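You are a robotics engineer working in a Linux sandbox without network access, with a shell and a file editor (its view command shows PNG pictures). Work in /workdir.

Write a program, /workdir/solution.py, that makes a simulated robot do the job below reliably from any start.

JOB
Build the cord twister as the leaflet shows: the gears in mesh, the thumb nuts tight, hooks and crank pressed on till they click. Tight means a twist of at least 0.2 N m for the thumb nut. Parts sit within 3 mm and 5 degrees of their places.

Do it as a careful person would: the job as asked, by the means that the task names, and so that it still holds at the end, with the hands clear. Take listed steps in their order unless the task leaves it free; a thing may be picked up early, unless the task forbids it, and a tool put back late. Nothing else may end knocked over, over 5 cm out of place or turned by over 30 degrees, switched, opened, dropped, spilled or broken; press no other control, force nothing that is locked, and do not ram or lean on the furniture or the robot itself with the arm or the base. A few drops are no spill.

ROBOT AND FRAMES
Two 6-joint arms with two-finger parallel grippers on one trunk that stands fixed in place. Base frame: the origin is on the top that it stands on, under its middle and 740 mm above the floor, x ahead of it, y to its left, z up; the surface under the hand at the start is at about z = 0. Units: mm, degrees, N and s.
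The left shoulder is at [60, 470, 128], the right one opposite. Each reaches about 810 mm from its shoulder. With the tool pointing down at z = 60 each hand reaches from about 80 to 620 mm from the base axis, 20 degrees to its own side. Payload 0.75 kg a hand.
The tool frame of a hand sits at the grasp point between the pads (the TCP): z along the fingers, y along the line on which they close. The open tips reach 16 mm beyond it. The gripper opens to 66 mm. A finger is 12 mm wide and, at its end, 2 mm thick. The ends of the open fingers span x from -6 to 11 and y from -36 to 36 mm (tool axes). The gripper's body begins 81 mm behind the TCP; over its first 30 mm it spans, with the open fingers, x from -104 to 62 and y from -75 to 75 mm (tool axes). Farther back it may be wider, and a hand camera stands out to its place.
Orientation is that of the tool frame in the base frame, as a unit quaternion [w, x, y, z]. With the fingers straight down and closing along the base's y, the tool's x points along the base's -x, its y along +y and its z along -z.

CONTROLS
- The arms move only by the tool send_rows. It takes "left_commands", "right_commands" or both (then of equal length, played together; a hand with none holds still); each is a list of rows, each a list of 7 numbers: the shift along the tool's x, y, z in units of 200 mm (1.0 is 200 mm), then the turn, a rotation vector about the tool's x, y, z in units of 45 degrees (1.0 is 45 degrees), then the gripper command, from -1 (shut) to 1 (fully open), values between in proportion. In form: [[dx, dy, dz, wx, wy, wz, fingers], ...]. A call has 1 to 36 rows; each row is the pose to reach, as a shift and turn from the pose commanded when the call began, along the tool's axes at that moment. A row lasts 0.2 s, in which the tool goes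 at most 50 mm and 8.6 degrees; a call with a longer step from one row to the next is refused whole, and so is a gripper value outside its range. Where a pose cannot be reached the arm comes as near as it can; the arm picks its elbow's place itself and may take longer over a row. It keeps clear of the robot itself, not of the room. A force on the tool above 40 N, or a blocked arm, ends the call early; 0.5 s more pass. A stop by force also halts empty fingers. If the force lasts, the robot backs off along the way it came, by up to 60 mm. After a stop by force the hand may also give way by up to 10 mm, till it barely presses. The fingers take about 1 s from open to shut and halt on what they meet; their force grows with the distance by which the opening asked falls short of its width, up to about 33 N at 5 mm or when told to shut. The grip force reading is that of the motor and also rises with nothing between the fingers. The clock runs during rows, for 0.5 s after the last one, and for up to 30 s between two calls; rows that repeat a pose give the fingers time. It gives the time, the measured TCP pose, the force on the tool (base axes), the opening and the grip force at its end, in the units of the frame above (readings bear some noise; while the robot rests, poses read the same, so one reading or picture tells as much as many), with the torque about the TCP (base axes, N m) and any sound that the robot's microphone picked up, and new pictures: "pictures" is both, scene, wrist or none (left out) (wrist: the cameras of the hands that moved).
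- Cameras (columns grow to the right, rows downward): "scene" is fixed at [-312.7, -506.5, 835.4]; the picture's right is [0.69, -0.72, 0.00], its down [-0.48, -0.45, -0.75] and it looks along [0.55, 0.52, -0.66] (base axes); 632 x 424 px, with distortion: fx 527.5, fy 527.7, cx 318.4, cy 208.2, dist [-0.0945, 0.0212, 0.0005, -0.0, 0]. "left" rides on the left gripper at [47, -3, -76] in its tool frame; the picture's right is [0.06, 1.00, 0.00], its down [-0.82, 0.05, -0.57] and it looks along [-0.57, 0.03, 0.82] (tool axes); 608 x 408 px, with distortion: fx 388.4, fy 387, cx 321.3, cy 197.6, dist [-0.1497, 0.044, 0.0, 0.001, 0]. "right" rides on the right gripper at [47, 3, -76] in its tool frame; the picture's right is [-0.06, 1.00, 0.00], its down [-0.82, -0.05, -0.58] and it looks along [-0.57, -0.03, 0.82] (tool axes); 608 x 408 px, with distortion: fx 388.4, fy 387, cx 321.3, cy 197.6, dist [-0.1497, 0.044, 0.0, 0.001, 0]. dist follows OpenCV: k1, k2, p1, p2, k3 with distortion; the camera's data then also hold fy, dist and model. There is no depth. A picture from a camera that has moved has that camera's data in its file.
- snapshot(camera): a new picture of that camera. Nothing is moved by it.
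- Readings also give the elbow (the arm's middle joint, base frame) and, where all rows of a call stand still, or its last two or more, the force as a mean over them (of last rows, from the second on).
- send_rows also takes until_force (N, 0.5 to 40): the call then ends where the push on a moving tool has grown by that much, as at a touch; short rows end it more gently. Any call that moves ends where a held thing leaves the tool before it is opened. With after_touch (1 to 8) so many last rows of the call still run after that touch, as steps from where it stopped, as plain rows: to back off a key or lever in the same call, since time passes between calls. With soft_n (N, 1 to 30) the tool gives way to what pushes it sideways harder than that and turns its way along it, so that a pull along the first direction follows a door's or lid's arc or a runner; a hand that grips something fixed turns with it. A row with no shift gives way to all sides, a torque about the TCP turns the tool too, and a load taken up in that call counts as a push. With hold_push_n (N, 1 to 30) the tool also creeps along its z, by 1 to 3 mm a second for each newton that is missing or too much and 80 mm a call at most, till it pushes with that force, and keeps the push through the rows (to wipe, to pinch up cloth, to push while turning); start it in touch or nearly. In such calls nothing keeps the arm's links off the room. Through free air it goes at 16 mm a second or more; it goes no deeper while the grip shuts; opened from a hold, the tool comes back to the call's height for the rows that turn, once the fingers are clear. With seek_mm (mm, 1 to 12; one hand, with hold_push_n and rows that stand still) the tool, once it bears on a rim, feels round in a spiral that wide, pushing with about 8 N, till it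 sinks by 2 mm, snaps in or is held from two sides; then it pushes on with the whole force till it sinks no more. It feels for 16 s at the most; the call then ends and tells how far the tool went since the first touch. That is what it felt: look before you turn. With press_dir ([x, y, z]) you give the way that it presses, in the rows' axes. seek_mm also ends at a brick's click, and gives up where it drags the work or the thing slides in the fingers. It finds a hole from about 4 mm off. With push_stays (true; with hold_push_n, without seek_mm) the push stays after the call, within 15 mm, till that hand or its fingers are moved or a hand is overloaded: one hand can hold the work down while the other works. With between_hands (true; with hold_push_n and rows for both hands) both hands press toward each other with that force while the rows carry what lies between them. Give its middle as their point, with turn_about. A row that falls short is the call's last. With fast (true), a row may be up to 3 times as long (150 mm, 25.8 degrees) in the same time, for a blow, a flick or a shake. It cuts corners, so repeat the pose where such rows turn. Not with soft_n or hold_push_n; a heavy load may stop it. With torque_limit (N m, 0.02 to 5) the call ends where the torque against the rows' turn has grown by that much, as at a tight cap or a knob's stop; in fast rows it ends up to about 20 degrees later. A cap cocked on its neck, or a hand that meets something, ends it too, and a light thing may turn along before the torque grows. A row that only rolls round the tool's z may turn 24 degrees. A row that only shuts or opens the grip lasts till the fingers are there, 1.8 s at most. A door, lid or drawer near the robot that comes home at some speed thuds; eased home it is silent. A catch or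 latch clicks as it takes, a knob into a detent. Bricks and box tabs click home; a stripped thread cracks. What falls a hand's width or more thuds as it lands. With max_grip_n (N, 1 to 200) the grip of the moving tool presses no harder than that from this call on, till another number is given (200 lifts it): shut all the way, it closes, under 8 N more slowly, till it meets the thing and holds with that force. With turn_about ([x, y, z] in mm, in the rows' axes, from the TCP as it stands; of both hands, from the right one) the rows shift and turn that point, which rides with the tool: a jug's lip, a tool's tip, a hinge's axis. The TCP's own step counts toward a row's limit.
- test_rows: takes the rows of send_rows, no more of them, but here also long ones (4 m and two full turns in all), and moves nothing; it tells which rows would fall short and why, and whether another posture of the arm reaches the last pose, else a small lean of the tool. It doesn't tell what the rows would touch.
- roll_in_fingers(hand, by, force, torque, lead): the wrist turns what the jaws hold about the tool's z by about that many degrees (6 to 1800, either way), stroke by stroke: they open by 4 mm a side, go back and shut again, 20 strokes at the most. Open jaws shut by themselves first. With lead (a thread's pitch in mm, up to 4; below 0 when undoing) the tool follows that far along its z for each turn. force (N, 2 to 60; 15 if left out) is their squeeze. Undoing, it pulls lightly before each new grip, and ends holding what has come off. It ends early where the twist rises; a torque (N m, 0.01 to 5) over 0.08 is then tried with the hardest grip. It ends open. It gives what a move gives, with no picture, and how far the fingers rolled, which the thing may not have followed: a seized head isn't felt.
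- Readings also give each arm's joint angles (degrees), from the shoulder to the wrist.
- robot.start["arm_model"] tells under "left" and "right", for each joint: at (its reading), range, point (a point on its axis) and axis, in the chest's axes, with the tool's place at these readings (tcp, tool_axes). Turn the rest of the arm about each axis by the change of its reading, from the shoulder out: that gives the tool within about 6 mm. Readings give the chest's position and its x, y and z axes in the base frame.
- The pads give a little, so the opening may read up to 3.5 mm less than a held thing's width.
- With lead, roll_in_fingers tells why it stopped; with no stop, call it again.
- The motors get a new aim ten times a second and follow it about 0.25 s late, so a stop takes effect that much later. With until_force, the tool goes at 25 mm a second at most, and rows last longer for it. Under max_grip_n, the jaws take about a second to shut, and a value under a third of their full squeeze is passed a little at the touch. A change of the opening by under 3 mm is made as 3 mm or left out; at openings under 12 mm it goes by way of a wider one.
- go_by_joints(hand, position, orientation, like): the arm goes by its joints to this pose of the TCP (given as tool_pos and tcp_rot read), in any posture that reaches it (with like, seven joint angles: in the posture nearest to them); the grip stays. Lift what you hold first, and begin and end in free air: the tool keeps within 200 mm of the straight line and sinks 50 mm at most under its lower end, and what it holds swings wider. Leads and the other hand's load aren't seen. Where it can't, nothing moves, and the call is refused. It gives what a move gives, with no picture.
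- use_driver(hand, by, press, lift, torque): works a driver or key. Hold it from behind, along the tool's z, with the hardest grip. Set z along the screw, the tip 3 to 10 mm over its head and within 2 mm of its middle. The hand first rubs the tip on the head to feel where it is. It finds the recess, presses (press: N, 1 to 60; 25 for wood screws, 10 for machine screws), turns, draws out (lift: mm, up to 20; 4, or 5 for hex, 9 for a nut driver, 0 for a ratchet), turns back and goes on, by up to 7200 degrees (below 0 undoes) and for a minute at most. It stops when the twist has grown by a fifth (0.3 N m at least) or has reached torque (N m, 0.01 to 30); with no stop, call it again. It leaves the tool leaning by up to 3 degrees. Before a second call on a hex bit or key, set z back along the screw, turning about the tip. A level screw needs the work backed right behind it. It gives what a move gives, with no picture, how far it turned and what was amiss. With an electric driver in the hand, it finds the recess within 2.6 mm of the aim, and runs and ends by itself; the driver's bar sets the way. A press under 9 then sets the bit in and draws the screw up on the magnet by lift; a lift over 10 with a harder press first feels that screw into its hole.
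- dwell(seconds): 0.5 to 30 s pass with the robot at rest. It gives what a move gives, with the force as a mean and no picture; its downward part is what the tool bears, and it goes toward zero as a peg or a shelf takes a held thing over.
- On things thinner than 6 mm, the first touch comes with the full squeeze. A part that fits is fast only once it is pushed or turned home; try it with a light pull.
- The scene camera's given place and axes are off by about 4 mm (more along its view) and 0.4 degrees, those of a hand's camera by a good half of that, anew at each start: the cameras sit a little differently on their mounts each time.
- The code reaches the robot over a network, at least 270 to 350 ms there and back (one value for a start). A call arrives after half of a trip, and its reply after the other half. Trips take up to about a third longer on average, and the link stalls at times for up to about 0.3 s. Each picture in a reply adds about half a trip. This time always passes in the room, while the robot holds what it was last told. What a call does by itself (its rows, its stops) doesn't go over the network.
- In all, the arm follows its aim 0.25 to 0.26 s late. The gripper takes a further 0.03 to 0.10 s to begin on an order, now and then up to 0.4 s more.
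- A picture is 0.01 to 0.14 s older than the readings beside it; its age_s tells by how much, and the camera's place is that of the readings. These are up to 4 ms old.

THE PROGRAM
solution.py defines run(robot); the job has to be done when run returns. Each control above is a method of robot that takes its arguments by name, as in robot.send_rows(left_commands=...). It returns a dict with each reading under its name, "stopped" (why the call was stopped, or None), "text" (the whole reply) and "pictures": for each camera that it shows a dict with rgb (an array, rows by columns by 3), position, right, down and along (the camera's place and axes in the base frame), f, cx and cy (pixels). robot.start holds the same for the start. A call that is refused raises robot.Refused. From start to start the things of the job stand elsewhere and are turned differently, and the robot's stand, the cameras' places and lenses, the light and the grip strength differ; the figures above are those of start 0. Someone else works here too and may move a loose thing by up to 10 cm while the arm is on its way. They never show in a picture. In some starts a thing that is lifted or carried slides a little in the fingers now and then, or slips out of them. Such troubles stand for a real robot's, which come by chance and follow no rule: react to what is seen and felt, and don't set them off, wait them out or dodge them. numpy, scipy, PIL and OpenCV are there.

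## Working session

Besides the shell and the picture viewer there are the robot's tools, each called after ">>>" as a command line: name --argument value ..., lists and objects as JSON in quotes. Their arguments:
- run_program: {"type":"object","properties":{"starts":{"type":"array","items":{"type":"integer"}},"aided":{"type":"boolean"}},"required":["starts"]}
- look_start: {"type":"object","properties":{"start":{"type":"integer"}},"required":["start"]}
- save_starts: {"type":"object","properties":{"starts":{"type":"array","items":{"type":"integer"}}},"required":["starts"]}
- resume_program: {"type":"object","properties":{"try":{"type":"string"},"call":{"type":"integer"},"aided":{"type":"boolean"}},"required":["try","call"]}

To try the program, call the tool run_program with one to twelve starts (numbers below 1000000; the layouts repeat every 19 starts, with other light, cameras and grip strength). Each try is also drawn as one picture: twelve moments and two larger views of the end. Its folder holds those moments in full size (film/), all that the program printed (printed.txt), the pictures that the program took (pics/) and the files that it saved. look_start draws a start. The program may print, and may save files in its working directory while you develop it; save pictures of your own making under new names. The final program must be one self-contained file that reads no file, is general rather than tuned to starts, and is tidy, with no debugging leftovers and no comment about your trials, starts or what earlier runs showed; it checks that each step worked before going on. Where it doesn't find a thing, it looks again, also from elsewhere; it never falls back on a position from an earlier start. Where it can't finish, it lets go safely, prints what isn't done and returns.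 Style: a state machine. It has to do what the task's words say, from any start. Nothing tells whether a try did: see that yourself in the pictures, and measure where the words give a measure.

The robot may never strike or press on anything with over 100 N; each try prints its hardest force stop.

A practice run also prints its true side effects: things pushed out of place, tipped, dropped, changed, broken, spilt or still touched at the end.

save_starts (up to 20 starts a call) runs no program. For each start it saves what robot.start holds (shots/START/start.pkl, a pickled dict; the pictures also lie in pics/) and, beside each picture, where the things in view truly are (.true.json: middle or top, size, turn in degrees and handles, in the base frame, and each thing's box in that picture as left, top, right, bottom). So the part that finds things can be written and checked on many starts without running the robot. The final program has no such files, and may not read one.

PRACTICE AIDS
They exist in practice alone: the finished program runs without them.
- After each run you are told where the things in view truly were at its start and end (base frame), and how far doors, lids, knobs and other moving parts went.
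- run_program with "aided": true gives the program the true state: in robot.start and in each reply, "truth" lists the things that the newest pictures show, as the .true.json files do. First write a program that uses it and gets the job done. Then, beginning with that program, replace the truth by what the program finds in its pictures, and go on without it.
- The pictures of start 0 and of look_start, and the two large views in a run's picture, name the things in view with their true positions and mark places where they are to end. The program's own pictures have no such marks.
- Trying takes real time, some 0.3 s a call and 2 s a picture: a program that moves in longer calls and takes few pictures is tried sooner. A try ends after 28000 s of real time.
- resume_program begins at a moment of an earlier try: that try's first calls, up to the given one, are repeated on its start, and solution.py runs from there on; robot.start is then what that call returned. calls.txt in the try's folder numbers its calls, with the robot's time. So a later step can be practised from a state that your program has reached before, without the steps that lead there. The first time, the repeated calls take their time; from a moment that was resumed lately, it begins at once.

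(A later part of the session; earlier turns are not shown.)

```bash
cd /workdir; cat src/d_arm.py; cat dev/devhead.py dev/full.py dev/nonuts.py; cat tmp/st.py
```

```text
# ---------------------------------------------------------------------------
# An arm. Its poses are true poses: readings corrected by a model of its errors that is learnt from the base.
# ---------------------------------------------------------------------------

WIDE, SHUT = 66.0, 0.0
# Six joint offsets, the give of five joints under load (degrees per N m), and the seat of the fingers.
ERRORS_EXPECTED = np.r_[np.zeros(6), 0.05, 0.05, 0.3, 0.1, 0.0, np.zeros(6)]
ERRORS_SPREAD = np.array([1.5, 1, 1, 2, 2, 2.5, 0.06, 0.12, 0.4, 0.3, 0.1, 0.4, 0.3, 0.6, 0.15, 0.15, 0.1])
SIGHTING_NOISE = np.diag([0.2, 0.2, 0.2, 0.06, 0.06, 0.06]) ** 2


class Trouble(Exception):
    """A step did not go as planned."""


class OutOfReach(Trouble):
    """The arm has no way to a pose."""


def weight_torques(side, joints):
    tool, points, axes = chain(side, joints)
    masses = [((points[1] + points[2]) / 2, 0.8), ((points[2] + points[3]) / 2, 0.7), (apply(tool, (-15, 0, -120)), 0.7)]
    torques = np.zeros(6)
    for joint in range(1, 6):
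        for place, mass in masses[min(joint - 1, 2):]:
            lever = place - points[joint]
            torques[joint] += (axes[joint, 1] * lever[0] - axes[joint, 0] * lever[1]) * mass * 9.81e-3
    return torques


def joint_errors(side, joints, errors):
    return errors[:6] + np.r_[0, errors[6:11]] * weight_torques(side, joints)


def true_pose(side, joints, errors):
    return forward(side, joints + joint_errors(side, joints, errors)) @ frame(errors[11:14], turn(errors[14:]))


def camera_of(picture):
    left, _, right = np.linalg.svd(np.array([picture["right"], picture["down"], picture["along"]]).T)
    return frame(picture["position"], left @ right)


def eased(count):
    share = np.arange(1, count + 1) / count
    return share - 0.6 * np.sin(2 * np.pi * share) / (2 * np.pi)


class Arm:
    def __init__(self, robot, side):
        self.robot, self.side = robot, side
        self.errors, self.slack, self.opening = ERRORS_EXPECTED.copy(), np.zeros(6), WIDE
        self.failures, self.clicked = [], False
        self.read(robot.start)
        picture = robot.start["pictures"][side]
        self.mount, self.gains = inv(forward(side, self.joints)) @ camera_of(picture), white_balance(picture)
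        fingers = [Solid(corners, "finger") for corners in pair(FINGER, self.gap)]
        fit = Fit([View(picture, self.mount)], fingers, np.eye(4), (3, 3, 3, 0.25, 0.25, 0.25), (16, 10, 6, 3, 2))
        if fit.support > 0.4:
            self.mount = inv(fit.pose) @ self.mount

    def read(self, reply):
        w, x, y, z = reply[self.side + "_tcp_rot"]
        self.reply, self.gap = reply, reply[self.side + "_finger_gap"]
        self.joints = inverse(self.side, frame(reply[self.side + "_tool_pos"], Rotation.from_quat([x, y, z, w]).as_matrix()))
        self.push, self.twist = reply[self.side + "_ft_force"][2], reply[self.side + "_torque"][2]
        self.clicked |= any(sound in str(reply.get("heard")) for sound in ("snap", "click"))

    @property
    def pose(self):
        return true_pose(self.side, self.joints, self.errors)

    def solve(self, pose):
        """The joint readings at which the tool truly has this pose, or None."""
        joints = inverse(self.side, pose @ inv(frame(self.errors[11:14], turn(self.errors[14:]))))
        return joints - joint_errors(self.side, joints, self.errors) if 16 < joints[2] < 184 else None

    def reaches(self, pose):
        return within_limits(self.solve(pose))

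    def look(self):
        if self.side not in (self.reply.get("pictures") or {}):
            self.reply = dict(self.reply, pictures=self.robot.snapshot(camera=self.side)["pictures"])
        return Shot(self, self.reply["pictures"][self.side])

    def line(self, goal, start=None, pace=25.0):
        """Joint readings along a straight line, about pace mm a row."""
        start = self.pose if start is None else start
        step = step_between(start, goal)
        count = int(np.ceil(max(norm(step[:3]) / pace, norm(step[3:]) / 4.0, 0.5)))
        return [self.solve(nudged(start, step * share)) for share in eased(count)]

    def swing(self, start, goal, pace=25.0):
        """Joint readings along an even turn of all joints."""
        poses = [forward(self.side, start + (goal - start) * share) for share in np.linspace(0, 1, 9)]
        steps = np.array([step_between(*ends) for ends in zip(poses, poses[1:])])
        count = int(np.ceil(8 * max(norm(steps[:, :3]).max() / pace, norm(steps[:, 3:]).max() / (0.17 * pace), 0.1)))
        return [start + (goal - start) * share for share in eased(count)]

    def friction(self, joints):
        """How far each joint rests off its command: by the arm's weight, and to either side of that by friction."""
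        load = weight_torques(self.side, joints)[1]
        return np.array([0, -0.19 * load, -0.3, 0, 0, 0]), np.array([0.33, 0.1 + 0.085 * abs(load), 0.4, 0.07, 0.07, 0.24])

    def follow(self, path, picture=False, pressing=False, **options):
        """Move through joint readings, leading each joint by the slack that its friction takes up.

        With pressing, the way by which the arm stays short of its goal is kept in mind for the next move.
        """
        if any(joints is None for joints in path):
            raise OutOfReach(f"the {self.side} arm is too short")
        wanted, path = path, np.clip(path, JOINT_LOW - 3, JOINT_HIGH + 3)
        if abs(path - wanted).max() > 10 or abs(np.diff([self.joints, *path], axis=0)).max() > 90:
            raise OutOfReach(f"the {self.side} arm cannot bend that way")
        sag, band = self.friction(self.joints)
        last, aims = self.joints, [self.joints + sag + self.slack]
        for joints in (*path, path[-1]):
            sag, band = self.friction(joints)
            moves = abs(joints - last) > 0.03
            self.slack = np.where(moves, np.sign(joints - last) * band, np.clip(self.slack, -band, band))
            last = np.where(moves, joints, last)
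            aim = last + sag + self.slack
            step = step_between(forward(self.side, aims[-1]), forward(self.side, aim))
            aims += list(np.linspace(aims[-1], aim, 2 + int(max(norm(step[:3]) / 46, norm(step[3:]) / 7.8)))[1:])
        poses = [forward(self.side, aim) for aim in aims]
        while len(poses) > 1:
            origin, rows = inv(poses[0]), []
            while len(poses) > 1 and len(rows) < 36 and not (rows and norm(np.array(rows[-1][3:6])) > 3.5):
                poses.pop(0)
                rows.append(self.row(origin @ poses[0]))
            self.send(rows, picture and len(poses) == 1, **options)
            if self.reply["stopped"]:
                self.slack = np.zeros(6)
                raise Trouble(self.reply["stopped"])
            if any("out of reach" in name for name in self.reply):
                self.failures.append(true_pose(self.side, path[-1], self.errors))
                raise OutOfReach(f"the {self.side} arm fell short")
        if pressing:
            self.slack = self.slack + last - self.joints

    def row(self, change):
        return [float(value) for value in (*change[:3, 3] / 200, *turn_of(change) / 45, self.opening / 33 - 1)]

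    def send(self, rows, picture=False, **options):
        if picture:
            options["pictures"] = "wrist"
        self.read(self.robot.send_rows(**{self.side + "_commands": rows}, **options))

    def go(self, goal, pace=25.0, **options):
        self.follow(self.line(goal, pace=pace), **options)

    def relax(self):
        """Stop pressing."""
        self.follow([self.joints])

    def settle(self, goal, within=0.7, tries=4):
        """Correct the tool's place sideways with the wrist alone, whose joints have next to no friction."""
        for _ in range(tries):
            tool, points, axes = chain(self.side, self.joints)
            miss = step_between(self.pose, goal)[[0, 1, 5]]
            if norm(miss[:2]) < within and abs(miss[2]) < within / 2:
                break
            slopes = np.c_[np.radians(np.cross(axes[3:], tool[:3, 3] - points[3:]))[:, :2], axes[3:, 2]].T
            self.follow([self.joints + np.r_[0, 0, 0, np.clip(np.linalg.lstsq(slopes, miss, rcond=0.02)[0], -2, 2)]])

    def roll(self, angle, step=23.0, picture=False, **options):
        """Turn the last joint alone."""
        turns = np.linspace(0, angle, 2 + int(abs(angle) / step))[1:]
        rest = self.row(np.eye(4))
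        self.send([[*rest[:5], float(part) / 45, rest[6]] for part in (*turns, turns[-1])], picture, **options)
        self.slack[5] = np.sign(angle) * self.friction(self.joints)[1][5]
        if self.reply["stopped"]:
            self.slack = np.zeros(6)

    def grip(self, opening, picture=False, **options):
        self.opening = opening
        self.send([self.row(np.eye(4))] * 2, picture, **options)


class Shot(View):
    """A hand camera's picture, with the arm's state at that moment."""

    def __init__(self, arm, picture):
        self.arm, self.joints, self.tool = arm, arm.joints, arm.pose
        fingers = [apply(self.tool, side) for side in pair(FINGER_SHADOW, arm.gap)]
        super().__init__(picture, self.tool @ arm.mount, fingers, arm.gains)

    def refresh(self):
        self.tool = true_pose(self.arm.side, self.joints, self.arm.errors)
        self.camera = self.tool @ self.arm.mount


def calibrate(arms, sightings, base):
    """Fit the arms' errors and the base's place to sightings (shot, fit) of the base; returns the base's pose."""
    size = len(ERRORS_SPREAD)
    expected = np.r_[np.tile(ERRORS_EXPECTED, len(arms)), base[:2, 3], heading(base[:, 0])]
    spread = np.r_[np.tile(ERRORS_SPREAD, len(arms)), 50, 50, 10]
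    seen = []
    for shot, base_in_tool, evidence in sightings:
        noise = np.linalg.inv(evidence + 1e-3 * np.eye(6)) + SIGHTING_NOISE
        seen.append((arms.index(shot.arm), shot.joints, base_in_tool, np.linalg.cholesky(np.linalg.inv(noise)).T))

    def misses(values):
        back, found = inv(flat((*values[-3:-1], 0), values[-1])), []
        for index, joints, base_in_tool, scale in seen:
            miss = back @ true_pose(arms[index].side, joints, values[index * size:][:size]) @ base_in_tool
            found.append(scale @ np.r_[miss[:3, 3], turn_of(miss)])
        return np.array(found)

    values = expected.copy()
    for attempt in range(6):
        now = misses(values)
        trust = 1 / np.sqrt(1 + (norm(now)[:, None] / (3 + 300 / 5 ** attempt)) ** 2)
        slopes = np.array([((misses(values + 0.01 * step) - now) * trust).ravel() for step in np.diag(spread)]).T / 0.01
        pull = slopes.T @ (now * trust).ravel() + (values - expected) / spread
        values = values - spread * np.linalg.solve(slopes.T @ slopes + np.eye(len(values)), pull)
    for index, arm in enumerate(arms):
        arm.errors = values[index * size:][:size]
    return flat((*values[-3:-1], 0), values[-1])
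import pickle as _pickle, time as _time, traceback as _tb, copy as _copy
np.set_printoptions(suppress=True, linewidth=200, precision=2)


class Rec:
    def __init__(s, r):
        s.file = open('log.pkl', 'wb'); s.r = r; s.start = r.start; s.log = []; s.Refused = r.Refused; s.add('start', {}, r.start)

    def add(s, n, k, o):
        o = dict(o)
        if o.get('pictures'): o['pictures'] = {c: dict(p, rgb=cv2.imencode('.png', p['rgb'])[1]) for c, p in o['pictures'].items()}
        _pickle.dump(dict(name=n, args=k, o=o), s.file); s.file.flush(); s.log.append(dict(name=n, o={x: o[x] for x in ('time', 'left_tool_pos', 'right_tool_pos') if x in o}))

    def __getattr__(s, n):
        def f(**k):
            o = getattr(s.r, n)(**k); s.add(n, k, o); return o
        return f

    def save(s):
        s.file.close()


def _overlay(v, solids, pose, others=(), crop=None, scale=1, text=''):
    im = np.clip(v.image, 0, 255).astype(np.uint8)
    if scale != 1: im = cv2.resize(im, None, fx=scale, fy=scale, interpolation=cv2.INTER_CUBIC)
    P = outline(v, solids, pose, others)[0]
    for u in v.pixels(apply(pose, P)): cv2.circle(im, tuple(int(x) for x in ((u + 0.5) * scale - 0.5) * 16), 8, (0, 255, 255), -1, cv2.LINE_AA, 4)
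    im = im[::-1, ::-1].copy(); cv2.putText(im, str(text), (3, 14), 0, 0.45, (255, 0, 255), 1)
    return im


class Halt(Exception): pass


class Dev(Job):
    out = None; count = 0; offset = 0; stop = staticmethod(lambda job, name: False); errors = []
    def n(s): return len(s.robot.log) - 1 + Dev.offset
    def say(s, *w):
        Dev.out.write('%d %s\n' % (s.n(), ' '.join(str(x) for x in w))); Dev.out.flush()

    def pic(s, im):
        Dev.count += 1
        cv2.imwrite('n%03d.jpg' % Dev.count, im[..., ::-1], [1, 88]); return 'n%03d' % Dev.count

    def note(s, what, *w):
        if what == 'relook':
            shots, t = w
            s.say(' relook', t.kind, '%.2f' % t.score, t.middle, 'moved', t.middle - s.part.middle, 'tilt %.1f' % tilt_of(t.pose), s.pic(_overlay(shots[-1], SHAPES[t.kind], t.pose, text='relook %.2f' % t.score)))
        elif what == 'hold':
            shot, f, old = w; new = inv(shot.tool) @ f.pose; c = frame(apply(inv(old), pad_of(s.part.kind)))
            s.say(' hold %.2f n%d' % (f.support, f.count), step_between(old @ c, new @ c), 'gap', s.arm.gap, s.pic(_overlay(shot, SHAPES[s.part.kind], f.pose, text='hold %.2f' % f.support)))
        elif what == 'base':
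            shot, f, others, marks = w
            s.say(' base %.2f n%d' % (f.support, f.count), step_between(s.base, f.pose), s.pic(_overlay(shot, marks, f.pose, others, text='base %.2f' % f.support)))
        elif what == 'nut':
            shot, f = w
            s.say(' nut %.2f' % f.support, f.pose[:3, 3], 'in tool', (inv(shot.tool) @ f.pose)[:3, 3], s.pic(_overlay(shot, SHAPES['nut'], f.pose)) if f.support < 0.6 else '')
        elif what == 'built':
            shot, f, t, base = w
            s.say(' built', t.kind, '%.2f n%d' % (f.support, f.count), step_between(t.pose, inv(base) @ f.pose), s.pic(_overlay(shot, SHAPES[t.kind], f.pose, text='built %.2f' % f.support)) if f.support < 0.6 else '')
        else:
            s.say(' ' + what, *w)

    def dump(s, name):
        d = dict(s.__dict__); d.pop('robot'); d['sighting'] = None
        arms = {}
        for k in ('left', 'right'):
            a = dict(d.pop(k).__dict__); a.pop('robot'); a.pop('reply'); arms[k] = a
        d['arm'] = s.arm.side
        enc = lambda t: None if t is None else dict(t.__dict__)
        d['part'] = s.things.index(s.part) if s.part in s.things else enc(s.part)
        d['things'] = [enc(t) for t in s.things]; d['ghosts'] = [enc(t) for t in s.ghosts]
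        d['built'] = {STEPS.index(k): enc(t) for k, t in s.built.items()}
        _pickle.dump((d, arms, name), open('state_%d.pkl' % s.n(), 'wb'))
        o = next(e['o'] for e in s.robot.log[::-1] if 'left_tool_pos' in e['o'])
        print(s.n(), o['time'], *o['left_tool_pos'], *o['right_tool_pos'], file=open('sigs.txt', 'a'))

    @classmethod
    def load_state(cls, robot, path):
        d, arms, name = _pickle.load(open(path, 'rb')); s = cls.__new__(cls)
        s.__dict__.update(ghosts=[], surveys=1, troubles=0, base_lost=False, base_sure=False, fast=False, direct=True, sighting=None); s.__dict__.update(d); s.robot = robot
        for k in arms:
            a = Arm.__new__(Arm); a.failures, a.clicked, a.gains = [], False, 1.0; a.__dict__.update(arms[k]); a.robot = robot; a.read(dict(robot.start, pictures={})); setattr(s, k, a)
        def dec(x):
            t = Thing.__new__(Thing); t.__dict__.update(x); return t
        s.arm = getattr(s, d['arm']); s.things = [dec(x) for x in d['things']]; s.ghosts = [dec(x) for x in s.ghosts]
        if isinstance(d['built'], list): s.done = len(d['built']); d['built'] = dict(enumerate(d['built']))
        s.built = {STEPS[k]: dec(x) for k, x in d['built'].items()}
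        s.part = None if d['part'] is None else s.things[d['part']] if isinstance(d['part'], int) else dec(d['part'])
        Dev.offset = int(path.split('_')[-1].split('.')[0])
        return s, getattr(s, {'grasp': 'locate'}.get(name, name))

    def attempt(s, state):
        name = state.__name__
        s.dump(name)
        if Dev.stop(s, name): raise Halt
        t0 = _time.process_time()
        s.say(name.upper(), s.done, s.arm.side, s.part.kind if s.part else '', 't=%.0f' % s.robot.log[-1]['o'].get('time', 0))
        def inner():
            try: return state()
            except Exception as e:
                s.say(' TROUBLE', type(e).__name__, e, _tb.format_exc()[-900:] if not isinstance(e, Trouble) else ''); raise
        inner.__name__ = name
        new = Job.attempt(s, inner)
        if name == 'survey': s.say(' things', [(t.kind, t.middle.round().tolist(), round(float(t.score), 2)) for t in s.things], s.left.errors, s.right.errors, 'leaflet', None if s.leaflet is None else s.leaflet[:2, 3])
        if name == 'plan': s.say(' choice', s.arm.side, s.choice, s.opening, s.direct)
        if _time.process_time() - t0 > 2: s.say(' cpu %.1f' % (_time.process_time() - t0))
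        return new


def _find_state(o):
    import glob
    sig = np.r_[o['time'], o['left_tool_pos'], o['right_tool_pos']]; best = []
    for f in sorted(glob.glob('/workdir/runs/*/sigs.txt')):
        for l in open(f):
            v = np.array(l.split(), float); best.append((norm((v[1:] - sig) * np.r_[0.02, np.ones(6)]), f.replace('sigs.txt', 'state_%d.pkl' % v[0])))
    d, f = min(best); print('resume', f[14:], round(d, 2)); return f


def drive(robot, resume=None, stop=lambda job, state: False, then=None, first=None):
    robot = Rec(robot); Dev.out = open('notes.txt', 'w'); Dev.stop = staticmethod(stop); job = None
    try:
        if robot.start['time'] > 0: job, state = Dev.load_state(robot, _find_state(robot.start)); state = getattr(job, resume) if resume else state
        else:
            job = Dev(robot); state = job.survey
        if first: state = first(job) or state
        try:
            while state: state = job.attempt(state)
        except Halt: pass
        if then: then(job)
    except Exception:
        print(_tb.format_exc()[-500:]); Dev.out.write(_tb.format_exc())
    finally:
        print('done', job and job.done, 'of', len(STEPS), 'calls', len(robot.log), 'cpu %.0f' % _time.process_time())
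        robot.save(); Dev.out.close()
def _halt(job, name):
    return job.robot.log[-1]['o'].get('time', 0) > 2600 or job.troubles > 5.9


def run(robot):
    drive(robot, stop=_halt)
STEPS[:] = [s for s in STEPS if s.kind != 'nut']
_ft = find_things


def find_things(views, wanted, *a, **k):
    return _ft(views, dict(wanted, nut=3) if 'roll' in wanted else wanted, *a, **k)


def _halt(job, name):
    return job.robot.log[-1]['o'].get('time', 0) > 1400 or job.troubles > 4.9


def run(robot):
    drive(robot, stop=_halt)
"""offline access to a dev run's states: job,L = job_at(run, call)"""
import sys;sys.path.insert(0,'/workdir');sys.path.insert(0,'/workdir/tmp')
from dv import *
import re,os
exec(open('/workdir/dev/devhead.py').read())
_L={}
def log(run):
    if run not in _L:
        _L.clear();_L[run]=rawlog(run)
    return _L[run]
def offset(run): return int(open(f'/workdir/runs/{run}/notes.txt').readline().split()[0])
def reply(run,call):
    o=dict(log(run)[call-offset(run)]['o'])
    if o.get('pictures'): o['pictures']={k:dict(p,rgb=cv2.imdecode(p['rgb'],1)) for k,p in o['pictures'].items()}
    return o
def readings(run,call):
    while 'left_tool_pos' not in log(run)[call-offset(run)]['o']: call-=1
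    return reply(run,call)
class Quiet(Dev):
    notes=[]
    def note(s,*w): Quiet.notes.append(w)
def job_at(run,call):
    n=max(k for k in (int(f.split('_')[-1][:-4]) for f in glob.glob(f'/workdir/runs/{run}/state_*.pkl')) if k<=call)
    job,_=Quiet.load_state(Fake(readings(run,n)),f'/workdir/runs/{run}/state_{n}.pkl');return job
def shot_at(job,run,call,side=None):
    arm=getattr(job,side) if side else job.arm;arm.read(dict(readings(run,call),pictures=reply(run,call)['pictures']));return arm.look()
def lines(run,pat): return [(int(l.split()[0]),l.strip()) for l in open(f'/workdir/runs/{run}/notes.txt') if re.search(pat,l) and l[0].isdigit()]
def truth_at(run,call):
    T={}
    for e in log(run)[:call-offset(run)+1]:
        if e['o'].get('truth'): T=e['o']['truth']
    return T
def runs(pat): return [r[14:] for r in sorted(glob.glob('/workdir/runs/'+pat))]
```

```bash
cd /workdir; cat src/b_vision.py; cat tmp/findtest.py tmp/nn.sh tmp/ed.py
```

```text
# ---------------------------------------------------------------------------
# Pictures, and fitting the outline of a known shape to them
# ---------------------------------------------------------------------------


class View:
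    """One picture with its lens and the pose of its camera."""

    def __init__(self, picture, camera, fingers=(), gains=1.0):
        self.image = cv2.GaussianBlur(np.float32(picture["rgb"] * gains), (0, 0), 0.6)
        self.focal = np.array([picture["f"], picture.get("fy", picture["f"])], float)
        self.centre = np.array([picture["cx"], picture["cy"]], float)
        self.dist = np.array(picture.get("dist", np.zeros(5)), float)
        self.camera, self.tints, self.slopes = camera, {}, {}
        self.hidden = np.zeros(self.image.shape[:2], np.uint8)
        for corners in fingers:
            cv2.fillConvexPoly(self.hidden, cv2.convexHull(np.int32(self.pixels(corners))), 1)

    @property
    def eye(self):
        return self.camera[:3, 3]

    def pixels(self, points):
        seen = (np.asarray(points, float) - self.eye) @ self.camera[:3, :3]
        depth = np.maximum(seen[..., 2], 1.0)
        x, y = seen[..., 0] / depth, seen[..., 1] / depth
        k1, k2, p1, p2, k3 = self.dist
        r = np.minimum(x * x + y * y, 1.5)
        gain = 1 + r * (k1 + r * (k2 + r * k3))
        x, y = np.clip(x, -30, 30), np.clip(y, -30, 30)
        bent = [x * gain + 2 * p1 * x * y + p2 * (r + 2 * x * x), y * gain + p1 * (r + 2 * y * y) + 2 * p2 * x * y]
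        return np.stack(bent, -1) * self.focal + self.centre

    def rays(self, pixels):
        pixels = np.asarray(pixels, float)
        lens = np.array([[self.focal[0], 0, self.centre[0]], [0, self.focal[1], self.centre[1]], [0, 0, 1]])
        plain = cv2.undistortPoints(pixels.reshape(-1, 1, 2), lens, self.dist)[:, 0]
        return (np.c_[plain, np.ones(len(plain))] @ self.camera[:3, :3].T).reshape(pixels.shape[:-1] + (3,))

    def at_height(self, pixels, z):
        ray = self.rays(pixels)
        return self.eye + ray * (z - self.eye[2]) / np.minimum(ray[..., 2:], -1e-3)

    def inside(self, pixels, margin=2):
        rows, columns = self.hidden.shape
        u, v = pixels[..., 0], pixels[..., 1]
        return (u > margin) & (u < columns - 1 - margin) & (v > margin) & (v < rows - 1 - margin)

    def lookup(self, table, pixels):
        rows, columns = self.hidden.shape
        return table[np.clip(np.round(pixels[..., 1]).astype(int), 0, rows - 1),
                     np.clip(np.round(pixels[..., 0]).astype(int), 0, columns - 1)]

    def clear(self, pixels):
        return self.inside(pixels) & (self.lookup(self.hidden, pixels) == 0)

    def covered(self, solids):
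        """Mask of where these solids are seen."""
        mask = np.zeros_like(self.hidden)
        for solid in solids:
            ahead = solid.corners[(solid.corners - self.eye) @ self.camera[:3, 2] > 20]
            if len(ahead):
                cv2.fillConvexPoly(mask, cv2.convexHull(np.int32(np.clip(self.pixels(ahead), -5000, 5000))), 1)
        return mask > 0

    def colours(self, pixels, image=None):
        grid = np.float32(pixels if pixels.ndim == 3 else pixels[None])
        found = cv2.remap(self.image if image is None else image, grid[..., 0], grid[..., 1], cv2.INTER_LINEAR,
                          borderMode=cv2.BORDER_REPLICATE)
        return found if pixels.ndim == 3 else found[0]


def white_balance(picture):
    """Gains that make the nearly grey parts of a picture quite grey."""
    colours = picture["rgb"].reshape(-1, 3).astype(float)
    grey = colours[(np.ptp(colours, axis=1) < 0.2 * colours.mean(1)) & (colours.max(1) < 250)].sum(0) + 1
    return grey.mean() / grey


def level(colour):
    return (colour[..., 0] + colour[..., 1] + colour[..., 2]) / 3 + 20


def yellowness(colour):
    return ((colour[..., 0] + colour[..., 1]) / 2 - colour[..., 2]) / level(colour)


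def redness(colour):
    return (colour[..., 0] - colour[..., 1]) / level(colour)


def greenness(colour):
    return (colour[..., 1] - colour[..., 0]) / level(colour)


def blueness(colour):
    return (colour[..., 2] - colour[..., 0]) / level(colour)


def lightness(colour):
    return np.log(level(colour))


def darkness(colour):
    return -lightness(colour) - 1.2 * abs(redness(colour))


# For each paint: what falls when its outline is crossed outwards (None: any change), and by how much at least.
PAINTS = {"green": (greenness, 0.07), "yellow": (yellowness, 0.12), "red": (redness, 0.12),
          "black": (darkness, 0.16), "white": (None, 0.035), "steel": (None, 0.05), "glass": (blueness, 0.035),
          "wire": (None, 0.05), "dim": (None, 0.04), "wood": (yellowness, 0.08), "finger": (darkness, 0.25)}
PAINT_NAMES = list(PAINTS)


class Solid:
    """A convex piece of a thing. If it has a paint, its outline is measured in pictures, and so are its creases.

    A crease is a circle round the z axis: its radius, its height, and how steeply the faces that meet there look up.
    """

    def __init__(self, corners, paint=None, weight=1.0, hides=True, creases=()):
        self.corners, self.paint, self.weight, self.hides = np.asarray(corners, float), paint, weight, hides
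        self.creases = creases

    def moved(self, pose):
        return Solid(apply(pose, self.corners), self.paint, self.weight, self.hides)


def ring(radius, z, count=32, at=(0, 0)):
    angle = np.arange(count) * 2 * np.pi / count
    return np.c_[at[0] + radius * np.cos(angle), at[1] + radius * np.sin(angle), np.full(count, float(z))]


def drum(paint, *rings, at=(0, 0), **options):
    """A round convex piece through rings of (radius, height)."""
    return Solid(np.vstack([ring(radius, z, at=at) for radius, z in rings]), paint, **options)


def block(paint, xs, ys, zs, **options):
    return Solid([(x, y, z) for x in xs for y in ys for z in zs], paint, **options)


def layers(view, solids, up):
    """Draw solids from the lowest to the highest along up: the height and the paint of what is seen at each pixel."""
    tops, paints = np.full(view.hidden.shape, -1e4, np.float32), np.full(view.hidden.shape, -1, np.int8)
    for solid in sorted((solid for solid in solids if solid.hides), key=lambda solid: (solid.corners @ up).max()):
        polygon = cv2.convexHull(np.int32(np.round(np.clip(view.pixels(solid.corners), -3000, 3000) * 16)))
        cv2.fillConvexPoly(tops, polygon, float((solid.corners @ up).max()), shift=4)
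        cv2.fillConvexPoly(paints, polygon, PAINT_NAMES.index(solid.paint) if solid.paint else 99, shift=4)
    return tops, paints


def outline(view, solids, pose, others=(), spacing=3.0):
    """Points on the visible edges of a thing: place in its frame, outward direction in the picture, paint, weight."""
    eye, found = apply(inv(pose), view.eye), []
    for solid in (solid for solid in solids if solid.paint and solid.weight):
        paint, pixels = PAINT_NAMES.index(solid.paint), view.pixels(apply(pose, solid.corners))
        order = cv2.convexHull(np.float32(pixels), returnPoints=False)[:, 0]
        order = np.r_[order, order[0]]
        run = np.r_[0, np.cumsum(norm(np.diff(pixels[order], axis=0)))]
        marks = np.arange(spacing / 2, run[-1], max(spacing, run[-1] / 260))
        edge = np.searchsorted(run, marks, "right") - 1
        share = (marks - run[edge]) / (run[edge + 1] - run[edge])
        along = np.diff(solid.corners[order], axis=0)[edge]
        found.append(np.c_[solid.corners[order[edge]] + along * share[:, None], unit(along),
                           np.tile([paint, solid.weight, solid.hides, False], (len(edge), 1))])
        for radius, z, *slopes in solid.creases:
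            outwards = ring(1, 0, 4 + int(5 * radius * view.focal[0] / norm(eye) / spacing))
            rim = outwards * radius + Z * z
            facing = np.min([(unit(eye - rim) * (outwards * c + Z * s)).sum(1) for c, s, _ in map(towards, slopes)], 0)
            found.append(np.c_[rim, np.cross(Z, outwards), np.tile([paint, solid.weight, 1, 1], (len(rim), 1))][facing > 0.05])
    found = np.vstack(found)
    points, (paint, weight, hides, crease) = apply(pose, found[:, :3]), found[:, 6:].T
    pixels = view.pixels(points)
    along = unit(view.pixels(points + 0.05 * found[:, 3:6] @ pose[:3, :3].T) - pixels)
    normals = np.c_[along[:, 1], -along[:, 0]]
    outer, inner = pixels + 2.0 * normals, pixels - 1.5 * normals
    up = pose[:3, 2] * (1 if eye[2] > 15 else -1)
    tops, paints = layers(view, [solid.moved(pose) for solid in solids], up)
    under = view.lookup(tops, np.array([outer, inner])) < points @ up + 0.5
    own = view.lookup(paints, np.array([outer, inner])) == paint
    keep = np.where(crease, own[0] | own[1], under[0] & ~own[0] & np.where(hides, own[1], under[1]))
    keep &= view.clear(pixels + 3 * normals) & view.clear(pixels - 3 * normals)
    if others:
        keep &= (view.lookup(layers(view, others, Z)[0], np.array([outer, inner])) < points[:, 2] + 0.5).all(0)
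    return found[keep, :3], normals[keep], np.where(crease, PAINT_NAMES.index("steel"), paint)[keep].astype(int), weight[keep]


def find_edges(view, pixels, normals, paints, reach):
    """Offset of the best edge along each normal, and whether there is one."""
    steps = np.arange(-reach - 3, reach + 3.01, 0.5)
    lines = pixels[:, None] + normals[:, None] * steps[None, :, None]
    colours = view.colours(lines)
    fall = np.zeros((len(pixels), len(steps) - 12))
    for index, (measure, least) in enumerate(PAINTS.values()):
        mine = paints == index
        if not mine.any():
            continue
        before, after = colours[mine, 3:-9], colours[mine, 9:-3]
        if measure is None:
            fall[mine] = norm(before - after) / (0.87 * (level(before) + level(after))) / least
        else:
            fall[mine] = (measure(before) - measure(after)) / least
    fall *= view.clear(lines[:, 3:-9]) & view.clear(lines[:, 9:-3])
    best = (fall * (1 - 0.4 * (steps[6:-6] / reach) ** 2)).argmax(1)
    rows = np.arange(len(pixels))
    window = colours[rows[:, None], best[:, None] + np.arange(13)]
    change = window[:, 1:4].mean(1) - window[:, 9:12].mean(1)
    slope = np.maximum((-np.diff(window, axis=1) * change[:, None]).sum(-1), 0) ** 2
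    slope *= np.exp(-0.5 * ((np.arange(12) - 5.5) / 5) ** 2)
    fine = (slope * (np.arange(12) - 5.5) / 2).sum(1) / (slope.sum(1) + 1e-9)
    return steps[best + 6] + fine, fall[rows, best] > 1


class Fit:
    """The pose of a thing that best explains the edges in some views.

    spread is the doubt about the guess, as six figures (shift and turn) or as a covariance, in the axes and about
    the origin of the guess. support is the share of the expected outline that lies on an edge; merit weighs how much
    of it does against how much does not.
    """

    def __init__(self, views, solids, guess, spread, reaches=(10, 6, 3, 2), others=()):
        spread = np.asarray(spread, float)
        prior = np.diag(1 / spread ** 2) if spread.ndim == 1 else np.linalg.inv(spread)
        self.pose, self.step, self.evidence = guess, np.zeros(6), np.zeros((6, 6))
        for reach in reaches:
            edges, expected = [], 0.0
            for view in views:
                points, normals, paints, weights = outline(view, solids, self.pose, others)
                if len(points):
                    pixels = view.pixels(apply(self.pose, points))
                    offsets, good = find_edges(view, pixels, normals, paints, reach)
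                    found = pixels + normals * offsets[:, None]
                    edges.append((view, points[good], normals[good], found[good], weights[good]))
                    expected += weights.sum()
            if sum(len(edge[1]) for edge in edges) < 6:
                self.support, self.count, self.merit = 0.0, 0, -np.inf
                return
            weights = np.concatenate([edge[4] for edge in edges])
            for attempt in range(4):
                misses = self._misses(edges, guess, self.step)
                if attempt == 0:
                    slopes = np.array([self._misses(edges, guess, self.step + 0.01 * axis) - misses
                                       for axis in np.eye(6)]).T / 0.01
                trust = weights / (1 + (misses / max(0.6, reach / (2 + attempt))) ** 2) ** 2
                self.evidence = slopes.T @ (slopes * trust[:, None])
                self.step -= np.linalg.solve(self.evidence + prior, slopes.T @ (trust * misses) + prior @ self.step)
            self.pose = guess @ frame(self.step[:3], turn(self.step[3:]))
            near = abs(self._misses(edges, guess, self.step)) < 1.0
            self.support, self.count = weights[near].sum() / expected, int(near.sum())
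            self.merit = (self.support - 0.35) * expected

    @staticmethod
    def _misses(edges, guess, step):
        pose = guess @ frame(step[:3], turn(step[3:]))
        return np.concatenate([((view.pixels(apply(pose, points)) - found) * normals).sum(1)
                               for view, points, normals, found, _ in edges])


def scan(views, solids, poses, reach, others=(), axes=(X, Y)):
    """Slide each pose up to reach mm along two axes until its outline lies best on edges. The best ones come first."""
    scale = max(view.focal[0] / norm(poses[0][:3, 3] - view.eye) for view in views)
    steps = [np.linspace(-reach, reach, 2 * count + 1) if count else [0.0]
             for count in np.int32(np.minimum(reach * scale * norm(np.array(axes)) / 1.3, 14))]
    shifts, ranked = np.stack(np.meshgrid(*steps), -1).reshape(-1, 2), []
    for pose in poses:
        score = np.zeros(len(shifts))
        for view in views:
            points, normals, paints, weights = outline(view, solids, pose, others)
            every = 1 + len(points) // 100
            points, normals, paints, weights = apply(pose, points[::every]), normals[::every], paints[::every], weights[::every]
            pixels = view.pixels(points)
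            slides = [view.pixels(points + axis) - pixels for axis in axes]
            pixels = pixels + shifts[:, None, :1] * slides[0] + shifts[:, None, 1:] * slides[1]
            for index in np.unique(paints):
                mine = paints == index
                slope = view.colours(pixels[:, mine], paint_slopes(view, index))
                fall = -(slope * normals[mine]).sum(-1)
                fall = abs(fall) if list(PAINTS.values())[index][0] is None else np.maximum(fall, 0)
                score += (fall / (fall + 1.5) * (fall / (norm(slope) + 1e-6)) ** 2 - 0.2) @ weights[mine] * every
        ranked.append((score.max(), shifted(pose, shifts[score.argmax()] @ np.array(axes))))
    return [pose for _, pose in sorted(ranked, key=lambda entry: -entry[0])]


def best_of(fits):
    return max(fits, key=lambda fit: fit.merit)


def paint_slopes(view, index):
    if index not in view.slopes:
        measure, least = list(PAINTS.values())[index]
        values = cv2.GaussianBlur((measure or lightness)(view.image) / least, (0, 0), 0.8)
        slopes = np.dstack([cv2.Sobel(values, cv2.CV_32F, 1, 0), cv2.Sobel(values, cv2.CV_32F, 0, 1)]) / 2
        slopes[cv2.dilate(view.hidden, np.ones((5, 5))) > 0] = 0
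        slopes[[0, -1]] = slopes[:, [0, -1]] = 0
        view.slopes[index] = slopes
    return view.slopes[index]


def tint(view, name):
    """Mask of one of the kit's colours, or of fine grey detail."""
    if name not in view.tints:
        image, shown = view.image, view.hidden == 0
        gold, red, light = (image[..., 1] - image[..., 2]) / level(image), redness(image), lightness(image)
        grey = cv2.erode(np.uint8((abs(red) < 0.13) & (abs(gold) < 0.15) & shown), np.ones((3, 3))) > 0
        dark = (light < np.percentile(light[shown], 75) - 0.7) & (abs(red) < 0.2) & (gold < 0.15)
        slope = np.hypot(cv2.Sobel(light, cv2.CV_32F, 1, 0), cv2.Sobel(light, cv2.CV_32F, 0, 1)) / 8
        wood = (red > 0.14) & (red < 0.5) & (gold > 0.1) & (gold < 0.42)
        disc = cv2.getStructuringElement(cv2.MORPH_ELLIPSE, (41, 41))
        shaded = cv2.morphologyEx(cv2.blur(light, (3, 3)), cv2.MORPH_BLACKHAT, disc) > 0.2
        on_wood = cv2.morphologyEx(np.uint8(wood), cv2.MORPH_CLOSE, disc) > 0
        on_glass = cv2.dilate(np.uint8((red < -0.08) & (gold < 0) & ~dark), disc) > 0
        masks = {"yellow": (gold > 0.36) & (red > -0.05) & (red < 0.5), "red": red > 0.55, "wood": wood, "dark": dark,
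                 "knob": dark & on_glass,
                 "green": (red < -0.15) & (gold - red > 0.2), "busy": grey & ~dark & (slope > 0.025),
                 "steel": grey & ~dark & ((slope > 0.025) | shaded | on_wood), "rough": (slope > 0.025) | dark}
        view.tints = {key: mask & shown for key, mask in masks.items()}
    return view.tints[name]
import sys;sys.path.insert(0,'/workdir/tmp')
from sv import *
from cmp import NAMES
import core
def test(run,kinds):
    arms,S,B,T,L=survey(run);t0=time.time()
    fixed=[x.moved(B) for x in BASE];Lf=find_leaflet(S,fixed);fixed+=ROBOT
    fixed+=[x.moved(l) for l in ([Lf] if Lf is not None else [flat((485,y,0)) for y in(-100,150,400)]) for x in LEAFLET]
    W=collections.Counter([s.kind for s in set(STEPS)]+['peg board','roll'])
    seen=[];ident=core.identify
    def spy(kind,views,*a,**k):
        t=ident(kind,views,*a,**k);t.views=views;t.raw=t.score;seen.append(t);return t
    core.identify=spy;F=find_things(S,W,fixed);core.identify=ident;ims=[]
    T=[t for t in T if NAMES.get(t['name']) in W]
    def dist(t): return min([norm((t.middle-x['centre'])[:2]) for x in T if NAMES[x['name']]==t.kind]+[999])
    line='%s %.0fs%s'%(run[4:],time.time()-t0,' NOLEAFLET' if Lf is None else '')
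    for k in W:
        true=[t for t in F if t.kind==k and dist(t)<14];false=sorted([t for t in seen if t.kind==k and dist(t)>30],key=lambda t:-t.score)
        miss=[x for x in T if NAMES[x['name']]==k and not any(norm((t.middle-x['centre'])[:2])<14 for t in true)]
        if k in kinds or miss: line+=' | %s %s false %s'%(k,['%.2f'%t.score for t in true],['%.2f %s'%(t.score,np.int32(t.middle[:2])) for t in false[:1]])
        for x in miss:
            near=[t for t in seen if t.kind==k and norm((t.middle-x['centre'])[:2])<30];line+=' MISS %s %s'%(np.int32(x['centre']),['%.2f/%.2f'%(t.score,t.raw) for t in near])
            for v in best_views(S,np.array(x['centre'])+ring(20,0),2): ims.append(overlay(v,SHAPES[k],near[0].pose if near else frame(np.array(x['centre'])-middle_of(k)),crop=90,scale=2,text='%s miss %s'%(run[9:],k)))
        for t in false[:1]:
            if t.score>LOOKS[k].far-0.03 and (k in kinds):
                for v in t.views[:2]: ims.append(overlay(v,SHAPES[k],t.pose,crop=90,scale=2,text='%s false %s %.2f'%(run[9:],k,t.score)))
    return line.replace("'",""),ims
def job(a): return test(*a)
if __name__=='__main__':
    import multiprocessing as mp
    runs=[r[5:] for a in sys.argv[2:] for r in sorted(glob.glob('runs/'+a))];A=[]
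    for line,ims in mp.Pool(2).imap(job,[(r,sys.argv[1].split(',')) for r in runs]): print(line,flush=True);A+=ims
    if A: sheet(A[:48],cols=8)
#!/bin/bash
# nn.sh run from to
awk -v a=$2 -v b=$3 '$1+0>=a && $1+0<=b' /workdir/runs/$1/notes.txt | sed -E 's/np.float64//g; s/([0-9]\.[0-9]{2})[0-9]+/\1/g; s/  +/ /g; s/\[ /[/g' | grep -v -E " cpu |RECOVER|GO_ON|CHOOSE|LOCATE| PLAN" | cut -c1-${4:-120}
def edit(p,*pairs):
    s=open('/workdir/'+p).read()
    for a,b in pairs:
        assert s.count(a)==1,(a,s.count(a))
        s=s.replace(a,b)
    open('/workdir/'+p,'w').write(s)
```

```bash
cd /workdir; grep -H -B3 "slipped out" runs/*/notes.txt | cut -c1-170 | sed 's/runs\///; s/\/notes.txt//' | head -60; ls runs | wc -l; du -sh runs; nproc; df -h . | tail -1; cat dv.py | head -80
```

```text
78
5.0G	runs
2
/dev/vda        252G  7.4G   74G  10% /
import sys,pickle,json,glob,time
sys.path.insert(0,'/workdir')
from core import *
import core
from PIL import Image
np.set_printoptions(suppress=True,linewidth=200,precision=2)
def given(p):
    R=np.array([p['right'],p['down'],p['along']]).T;u,_,v=np.linalg.svd(R);return frame(p['position'],u@v)
def tool(o,h):
    q=o[h+'_tcp_rot'];return frame(o[h+'_tool_pos'],Rotation.from_quat([*q[1:],q[0]]).as_matrix())
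def rawlog(run):
    f=open(f'/workdir/runs/{run}/log.pkl','rb');L=pickle.load(f)
    if isinstance(L,list): return L
    L=[L]
    try:
        while 1: L.append(pickle.load(f))
    except Exception: return L
def load(run,upto=None):
    L=rawlog(run)[:upto]
    for e in L:
        for p in (e['o'].get('pictures') or {}).values():
            if p['rgb'].ndim<3: p['rgb']=cv2.imdecode(p['rgb'],1)
    return L
def sheet(ims,out='/workdir/tmp/a.png',cols=3,scale=1):
    ims=[cv2.resize(i,None,fx=scale,fy=scale,interpolation=cv2.INTER_CUBIC if scale>1 else cv2.INTER_AREA) if scale!=1 else i for i in ims]
    H=max(i.shape[0] for i in ims);W=max(i.shape[1] for i in ims)
    ims=[np.pad(i,((0,H-i.shape[0]),(0,W-i.shape[1]),(0,0))) for i in ims]
    while len(ims)%cols: ims.append(ims[0]*0)
    Image.fromarray(np.vstack([np.hstack(ims[i:i+cols]) for i in range(0,len(ims),cols)])).save(out)
def lab(im,t):
    im=np.ascontiguousarray(im);cv2.putText(im,str(t),(3,14),0,0.45,(255,0,255),1);return im
def overlay(v,solids,pose,others=(),crop=None,scale=2,text='',gain=1):
    im=np.clip(v.image*gain,0,255).astype(np.uint8);im=cv2.resize(im,None,fx=scale,fy=scale,interpolation=cv2.INTER_CUBIC if scale>1 else cv2.INTER_AREA)
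    P,n,pa,w=outline(v,solids,pose,others);uv=v.pixels(apply(pose,P))
    for u in uv: cv2.circle(im,tuple(np.int32(((u+0.5)*scale-0.5)*16)),8,(0,255,255),-1,cv2.LINE_AA,4)
    if crop:
        c=v.pixels(apply(pose,np.vstack([s.corners for s in solids])));c=(c.min(0)+c.max(0))/2*scale;k=int(crop*scale/2)
        im=np.pad(im,((k,k),(k,k),(0,0)));c=np.clip(np.int32(c),0,[im.shape[1]-2*k,im.shape[0]-2*k]);im=im[c[1]:c[1]+2*k,c[0]:c[0]+2*k]
    return lab(im[::-1,::-1].copy(),text)
from scipy.spatial import cKDTree
def shapefit(items,build,g,gprior,reaches=(6,4,3,2,2),verbose=True):
    """items: [views, guess, spread, extra]; build(g,extra)->solids"""
    g=np.array(g,float);g0=g.copy();gp=np.array(gprior,float);poses=[it[1] for it in items]
    for k,reach in enumerate(reaches):
        S=np.diag(1/gp**2);b=(g-g0)/gp**2;rs=[];fits=[]
        for it in items:
            f=Fit(it[0],build(g,it[3]),it[1],it[2],reaches=(20,12,8,5,3,2) if len(it)<5 else it[4]);fits.append(f)
            A=[];B=[];r=[]
            for v in it[0]:
                P,n,pa,w=outline(v,build(g,it[3]),f.pose);uv=v.pixels(apply(f.pose,P));off,ok=find_edges(v,uv,n,pa,reach);P,n,uv,off=P[ok],n[ok],uv[ok],off[ok]
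                A.append(np.array([((v.pixels(apply(f.pose@frame(e[:3],turn(e[3:])),P))-uv)*n).sum(1)/0.01 for e in np.eye(6)*0.01]).T);r.append(-off);Bs=[]
                for e in np.eye(len(g))*0.05:
                    P2,n2,_,_=outline(v,build(g+e,it[3]),f.pose);u2=v.pixels(apply(f.pose,P2));d,j=cKDTree(u2).query(uv)
                    Bs.append(np.where((d<1)&((n2[j]*n).sum(1)>0.97),((u2[j]-uv)*n).sum(1),0)/0.05)
                B.append(np.array(Bs).T)
            A,B,r=np.vstack(A),np.vstack(B),np.concatenate(r);w=1/(1+(r/max(reach/3,.6))**2);rs.append(r);A=A*w[:,None];B=B*w[:,None];r=r*w
            Pi=np.diag(1/np.array(it[2],float)**2);Hi=np.linalg.inv(A.T@A+Pi);S+=B.T@B-B.T@A@Hi@A.T@B;b+=B.T@r-B.T@A@Hi@(A.T@r+Pi@f.step)
        g=g-np.linalg.solve(S,b)
    if verbose: print(g,'+-',np.sqrt(np.diag(np.linalg.inv(S))),'med',np.median(abs(np.concatenate(rs))).round(2),'support',np.array([f.support for f in fits]))
    return g,fits

class Fake:
    def __init__(s,start): s.start=start
def shots006(st):
    """calibrated shots of an exploration run"""
    sys.path.insert(0,'/workdir/tmp');from cal import find_base
    L=load(f'006_start{st}');r=Fake(L[0]['o']);arms=[Arm(r,'left'),Arm(r,'right')];S=[];sight=[];B=None
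    for i,e in enumerate(L):
        if not e.get('tag') or not e['o'].get('pictures'): continue
        a=arms[e['h']=='right'];a.read(e['o']);s=a.look();s.i=i;s.tag=e['tag'];s.truth=e['o'].get('truth',[]);S.append(s)
        if s.tag=='base':
            f=find_base(s)
            if f and f.support>.7: sight.append((s,inv(s.tool)@f.pose,f.evidence));B=f.pose
    B=calibrate(arms,sight,B)
    for s in S: s.refresh()
    return arms,S,B
```

```bash
cd /workdir; grep -H -B2 -i -E "TROUBLE.*(left the|leaves|slip|held)" runs/*/notes.txt | cut -c1-190 | sed 's/runs\///; s/\/notes.txt//' | head -70; grep -h -o -E "TROUBLE [A-Za-z]+ .*" runs/03[2-5]*/notes.txt | sed -E 's/[0-9]+//g' | cut -c1-100 | sort | uniq -c | sort -rn
```

```text
026_start3-  File "solution.py", line 630, in follow
026_start3-    raise Trouble(f"the {self.side} arm was stopped: {self.reply['stopped']}")
026_start3:<run_path>.Trouble: the left arm was stopped: stopped in row 9 (left hand): the held thing left the tool; the commanded pose is now the measured one
--
034_start27-312  hold 0.82 n89 [-1.23  0.18  0.53 -0.02 -1.07  0.11] gap 23.2 n066
034_start27-312 CARRY 10 left nut t=754
034_start27:313  TROUBLE Trouble stopped in row 5 (left hand): the held thing left the tool; the commanded pose is now the measured one 
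--
035_start41-340  hold 0.86 n94 [-0.3   0.23  0.51  0.19 -0.98  0.08] gap 23.0 n065
035_start41-340 CARRY 10 left nut t=823
035_start41:341  TROUBLE Trouble stopped in row 4 (left hand): the held thing left the tool; the commanded pose is now the measured one 
--
035_start45-243  hold 0.86 n93 [-2.14  0.23  0.31  0.04 -1.01  0.19] gap 23.0 n057
035_start45-243 CARRY 9 left nut t=605
035_start45:244  TROUBLE Trouble stopped in row 10 (left hand): the held thing left the tool; the commanded pose is now the measured one 
--
035_start48-846  relook hook 0.63 [183.58 -28.33   9.13] moved [-1.3   0.88  1.35] tilt 91.0 n108
035_start48-849  gripped 15.0 [ 0.17 -0.3   0.   -0.04 -0.13  0.16]
035_start48:850  TROUBLE Trouble stopped in row 5 (left hand): the held thing left the tool; the commanded pose is now the measured one 
     53 TROUBLE Trouble the base is not where it was 
     15 TROUBLE Trouble the hook cannot be taken 
     15 TROUBLE OutOfReach the left arm fell short 
     13 TROUBLE Trouble the nut does not go on 
     11 TROUBLE Trouble the nut is not tight yet 
     10 TROUBLE Trouble the nut is not where it was 
      7 TROUBLE Trouble the small gear is not where it was 
      7 TROUBLE Trouble the sleeve is not where it was 
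      7 TROUBLE Trouble the hook is not where it was 
      6 TROUBLE Trouble there is no room to put the hook down 
      6 TROUBLE Trouble no nut is to be seen 
      4 TROUBLE Trouble the hook has moved 
      4 TROUBLE Trouble stopped in row  (left hand): the held thing left the tool; the commanded pose is now
      3 TROUBLE Trouble the hook does not go on 
      3 TROUBLE Trouble the crank is not where it was 
      3 TROUBLE Trouble no sleeve is to be seen 
      2 TROUBLE Trouble the sleeve does not go on 
      2 TROUBLE Trouble no hook is to be seen 
      2 TROUBLE Trouble no crank is to be seen 
      1 TROUBLE Trouble the middle gear is not in the fingers 
      1 TROUBLE Trouble the crank has not clicked 
      1 TROUBLE Trouble the crank gear is not where it was 
      1 TROUBLE Trouble the cover does not go on 
      1 TROUBLE Trouble no middle gear is to be seen 
      1 TROUBLE Trouble no cover is to be seen 
```

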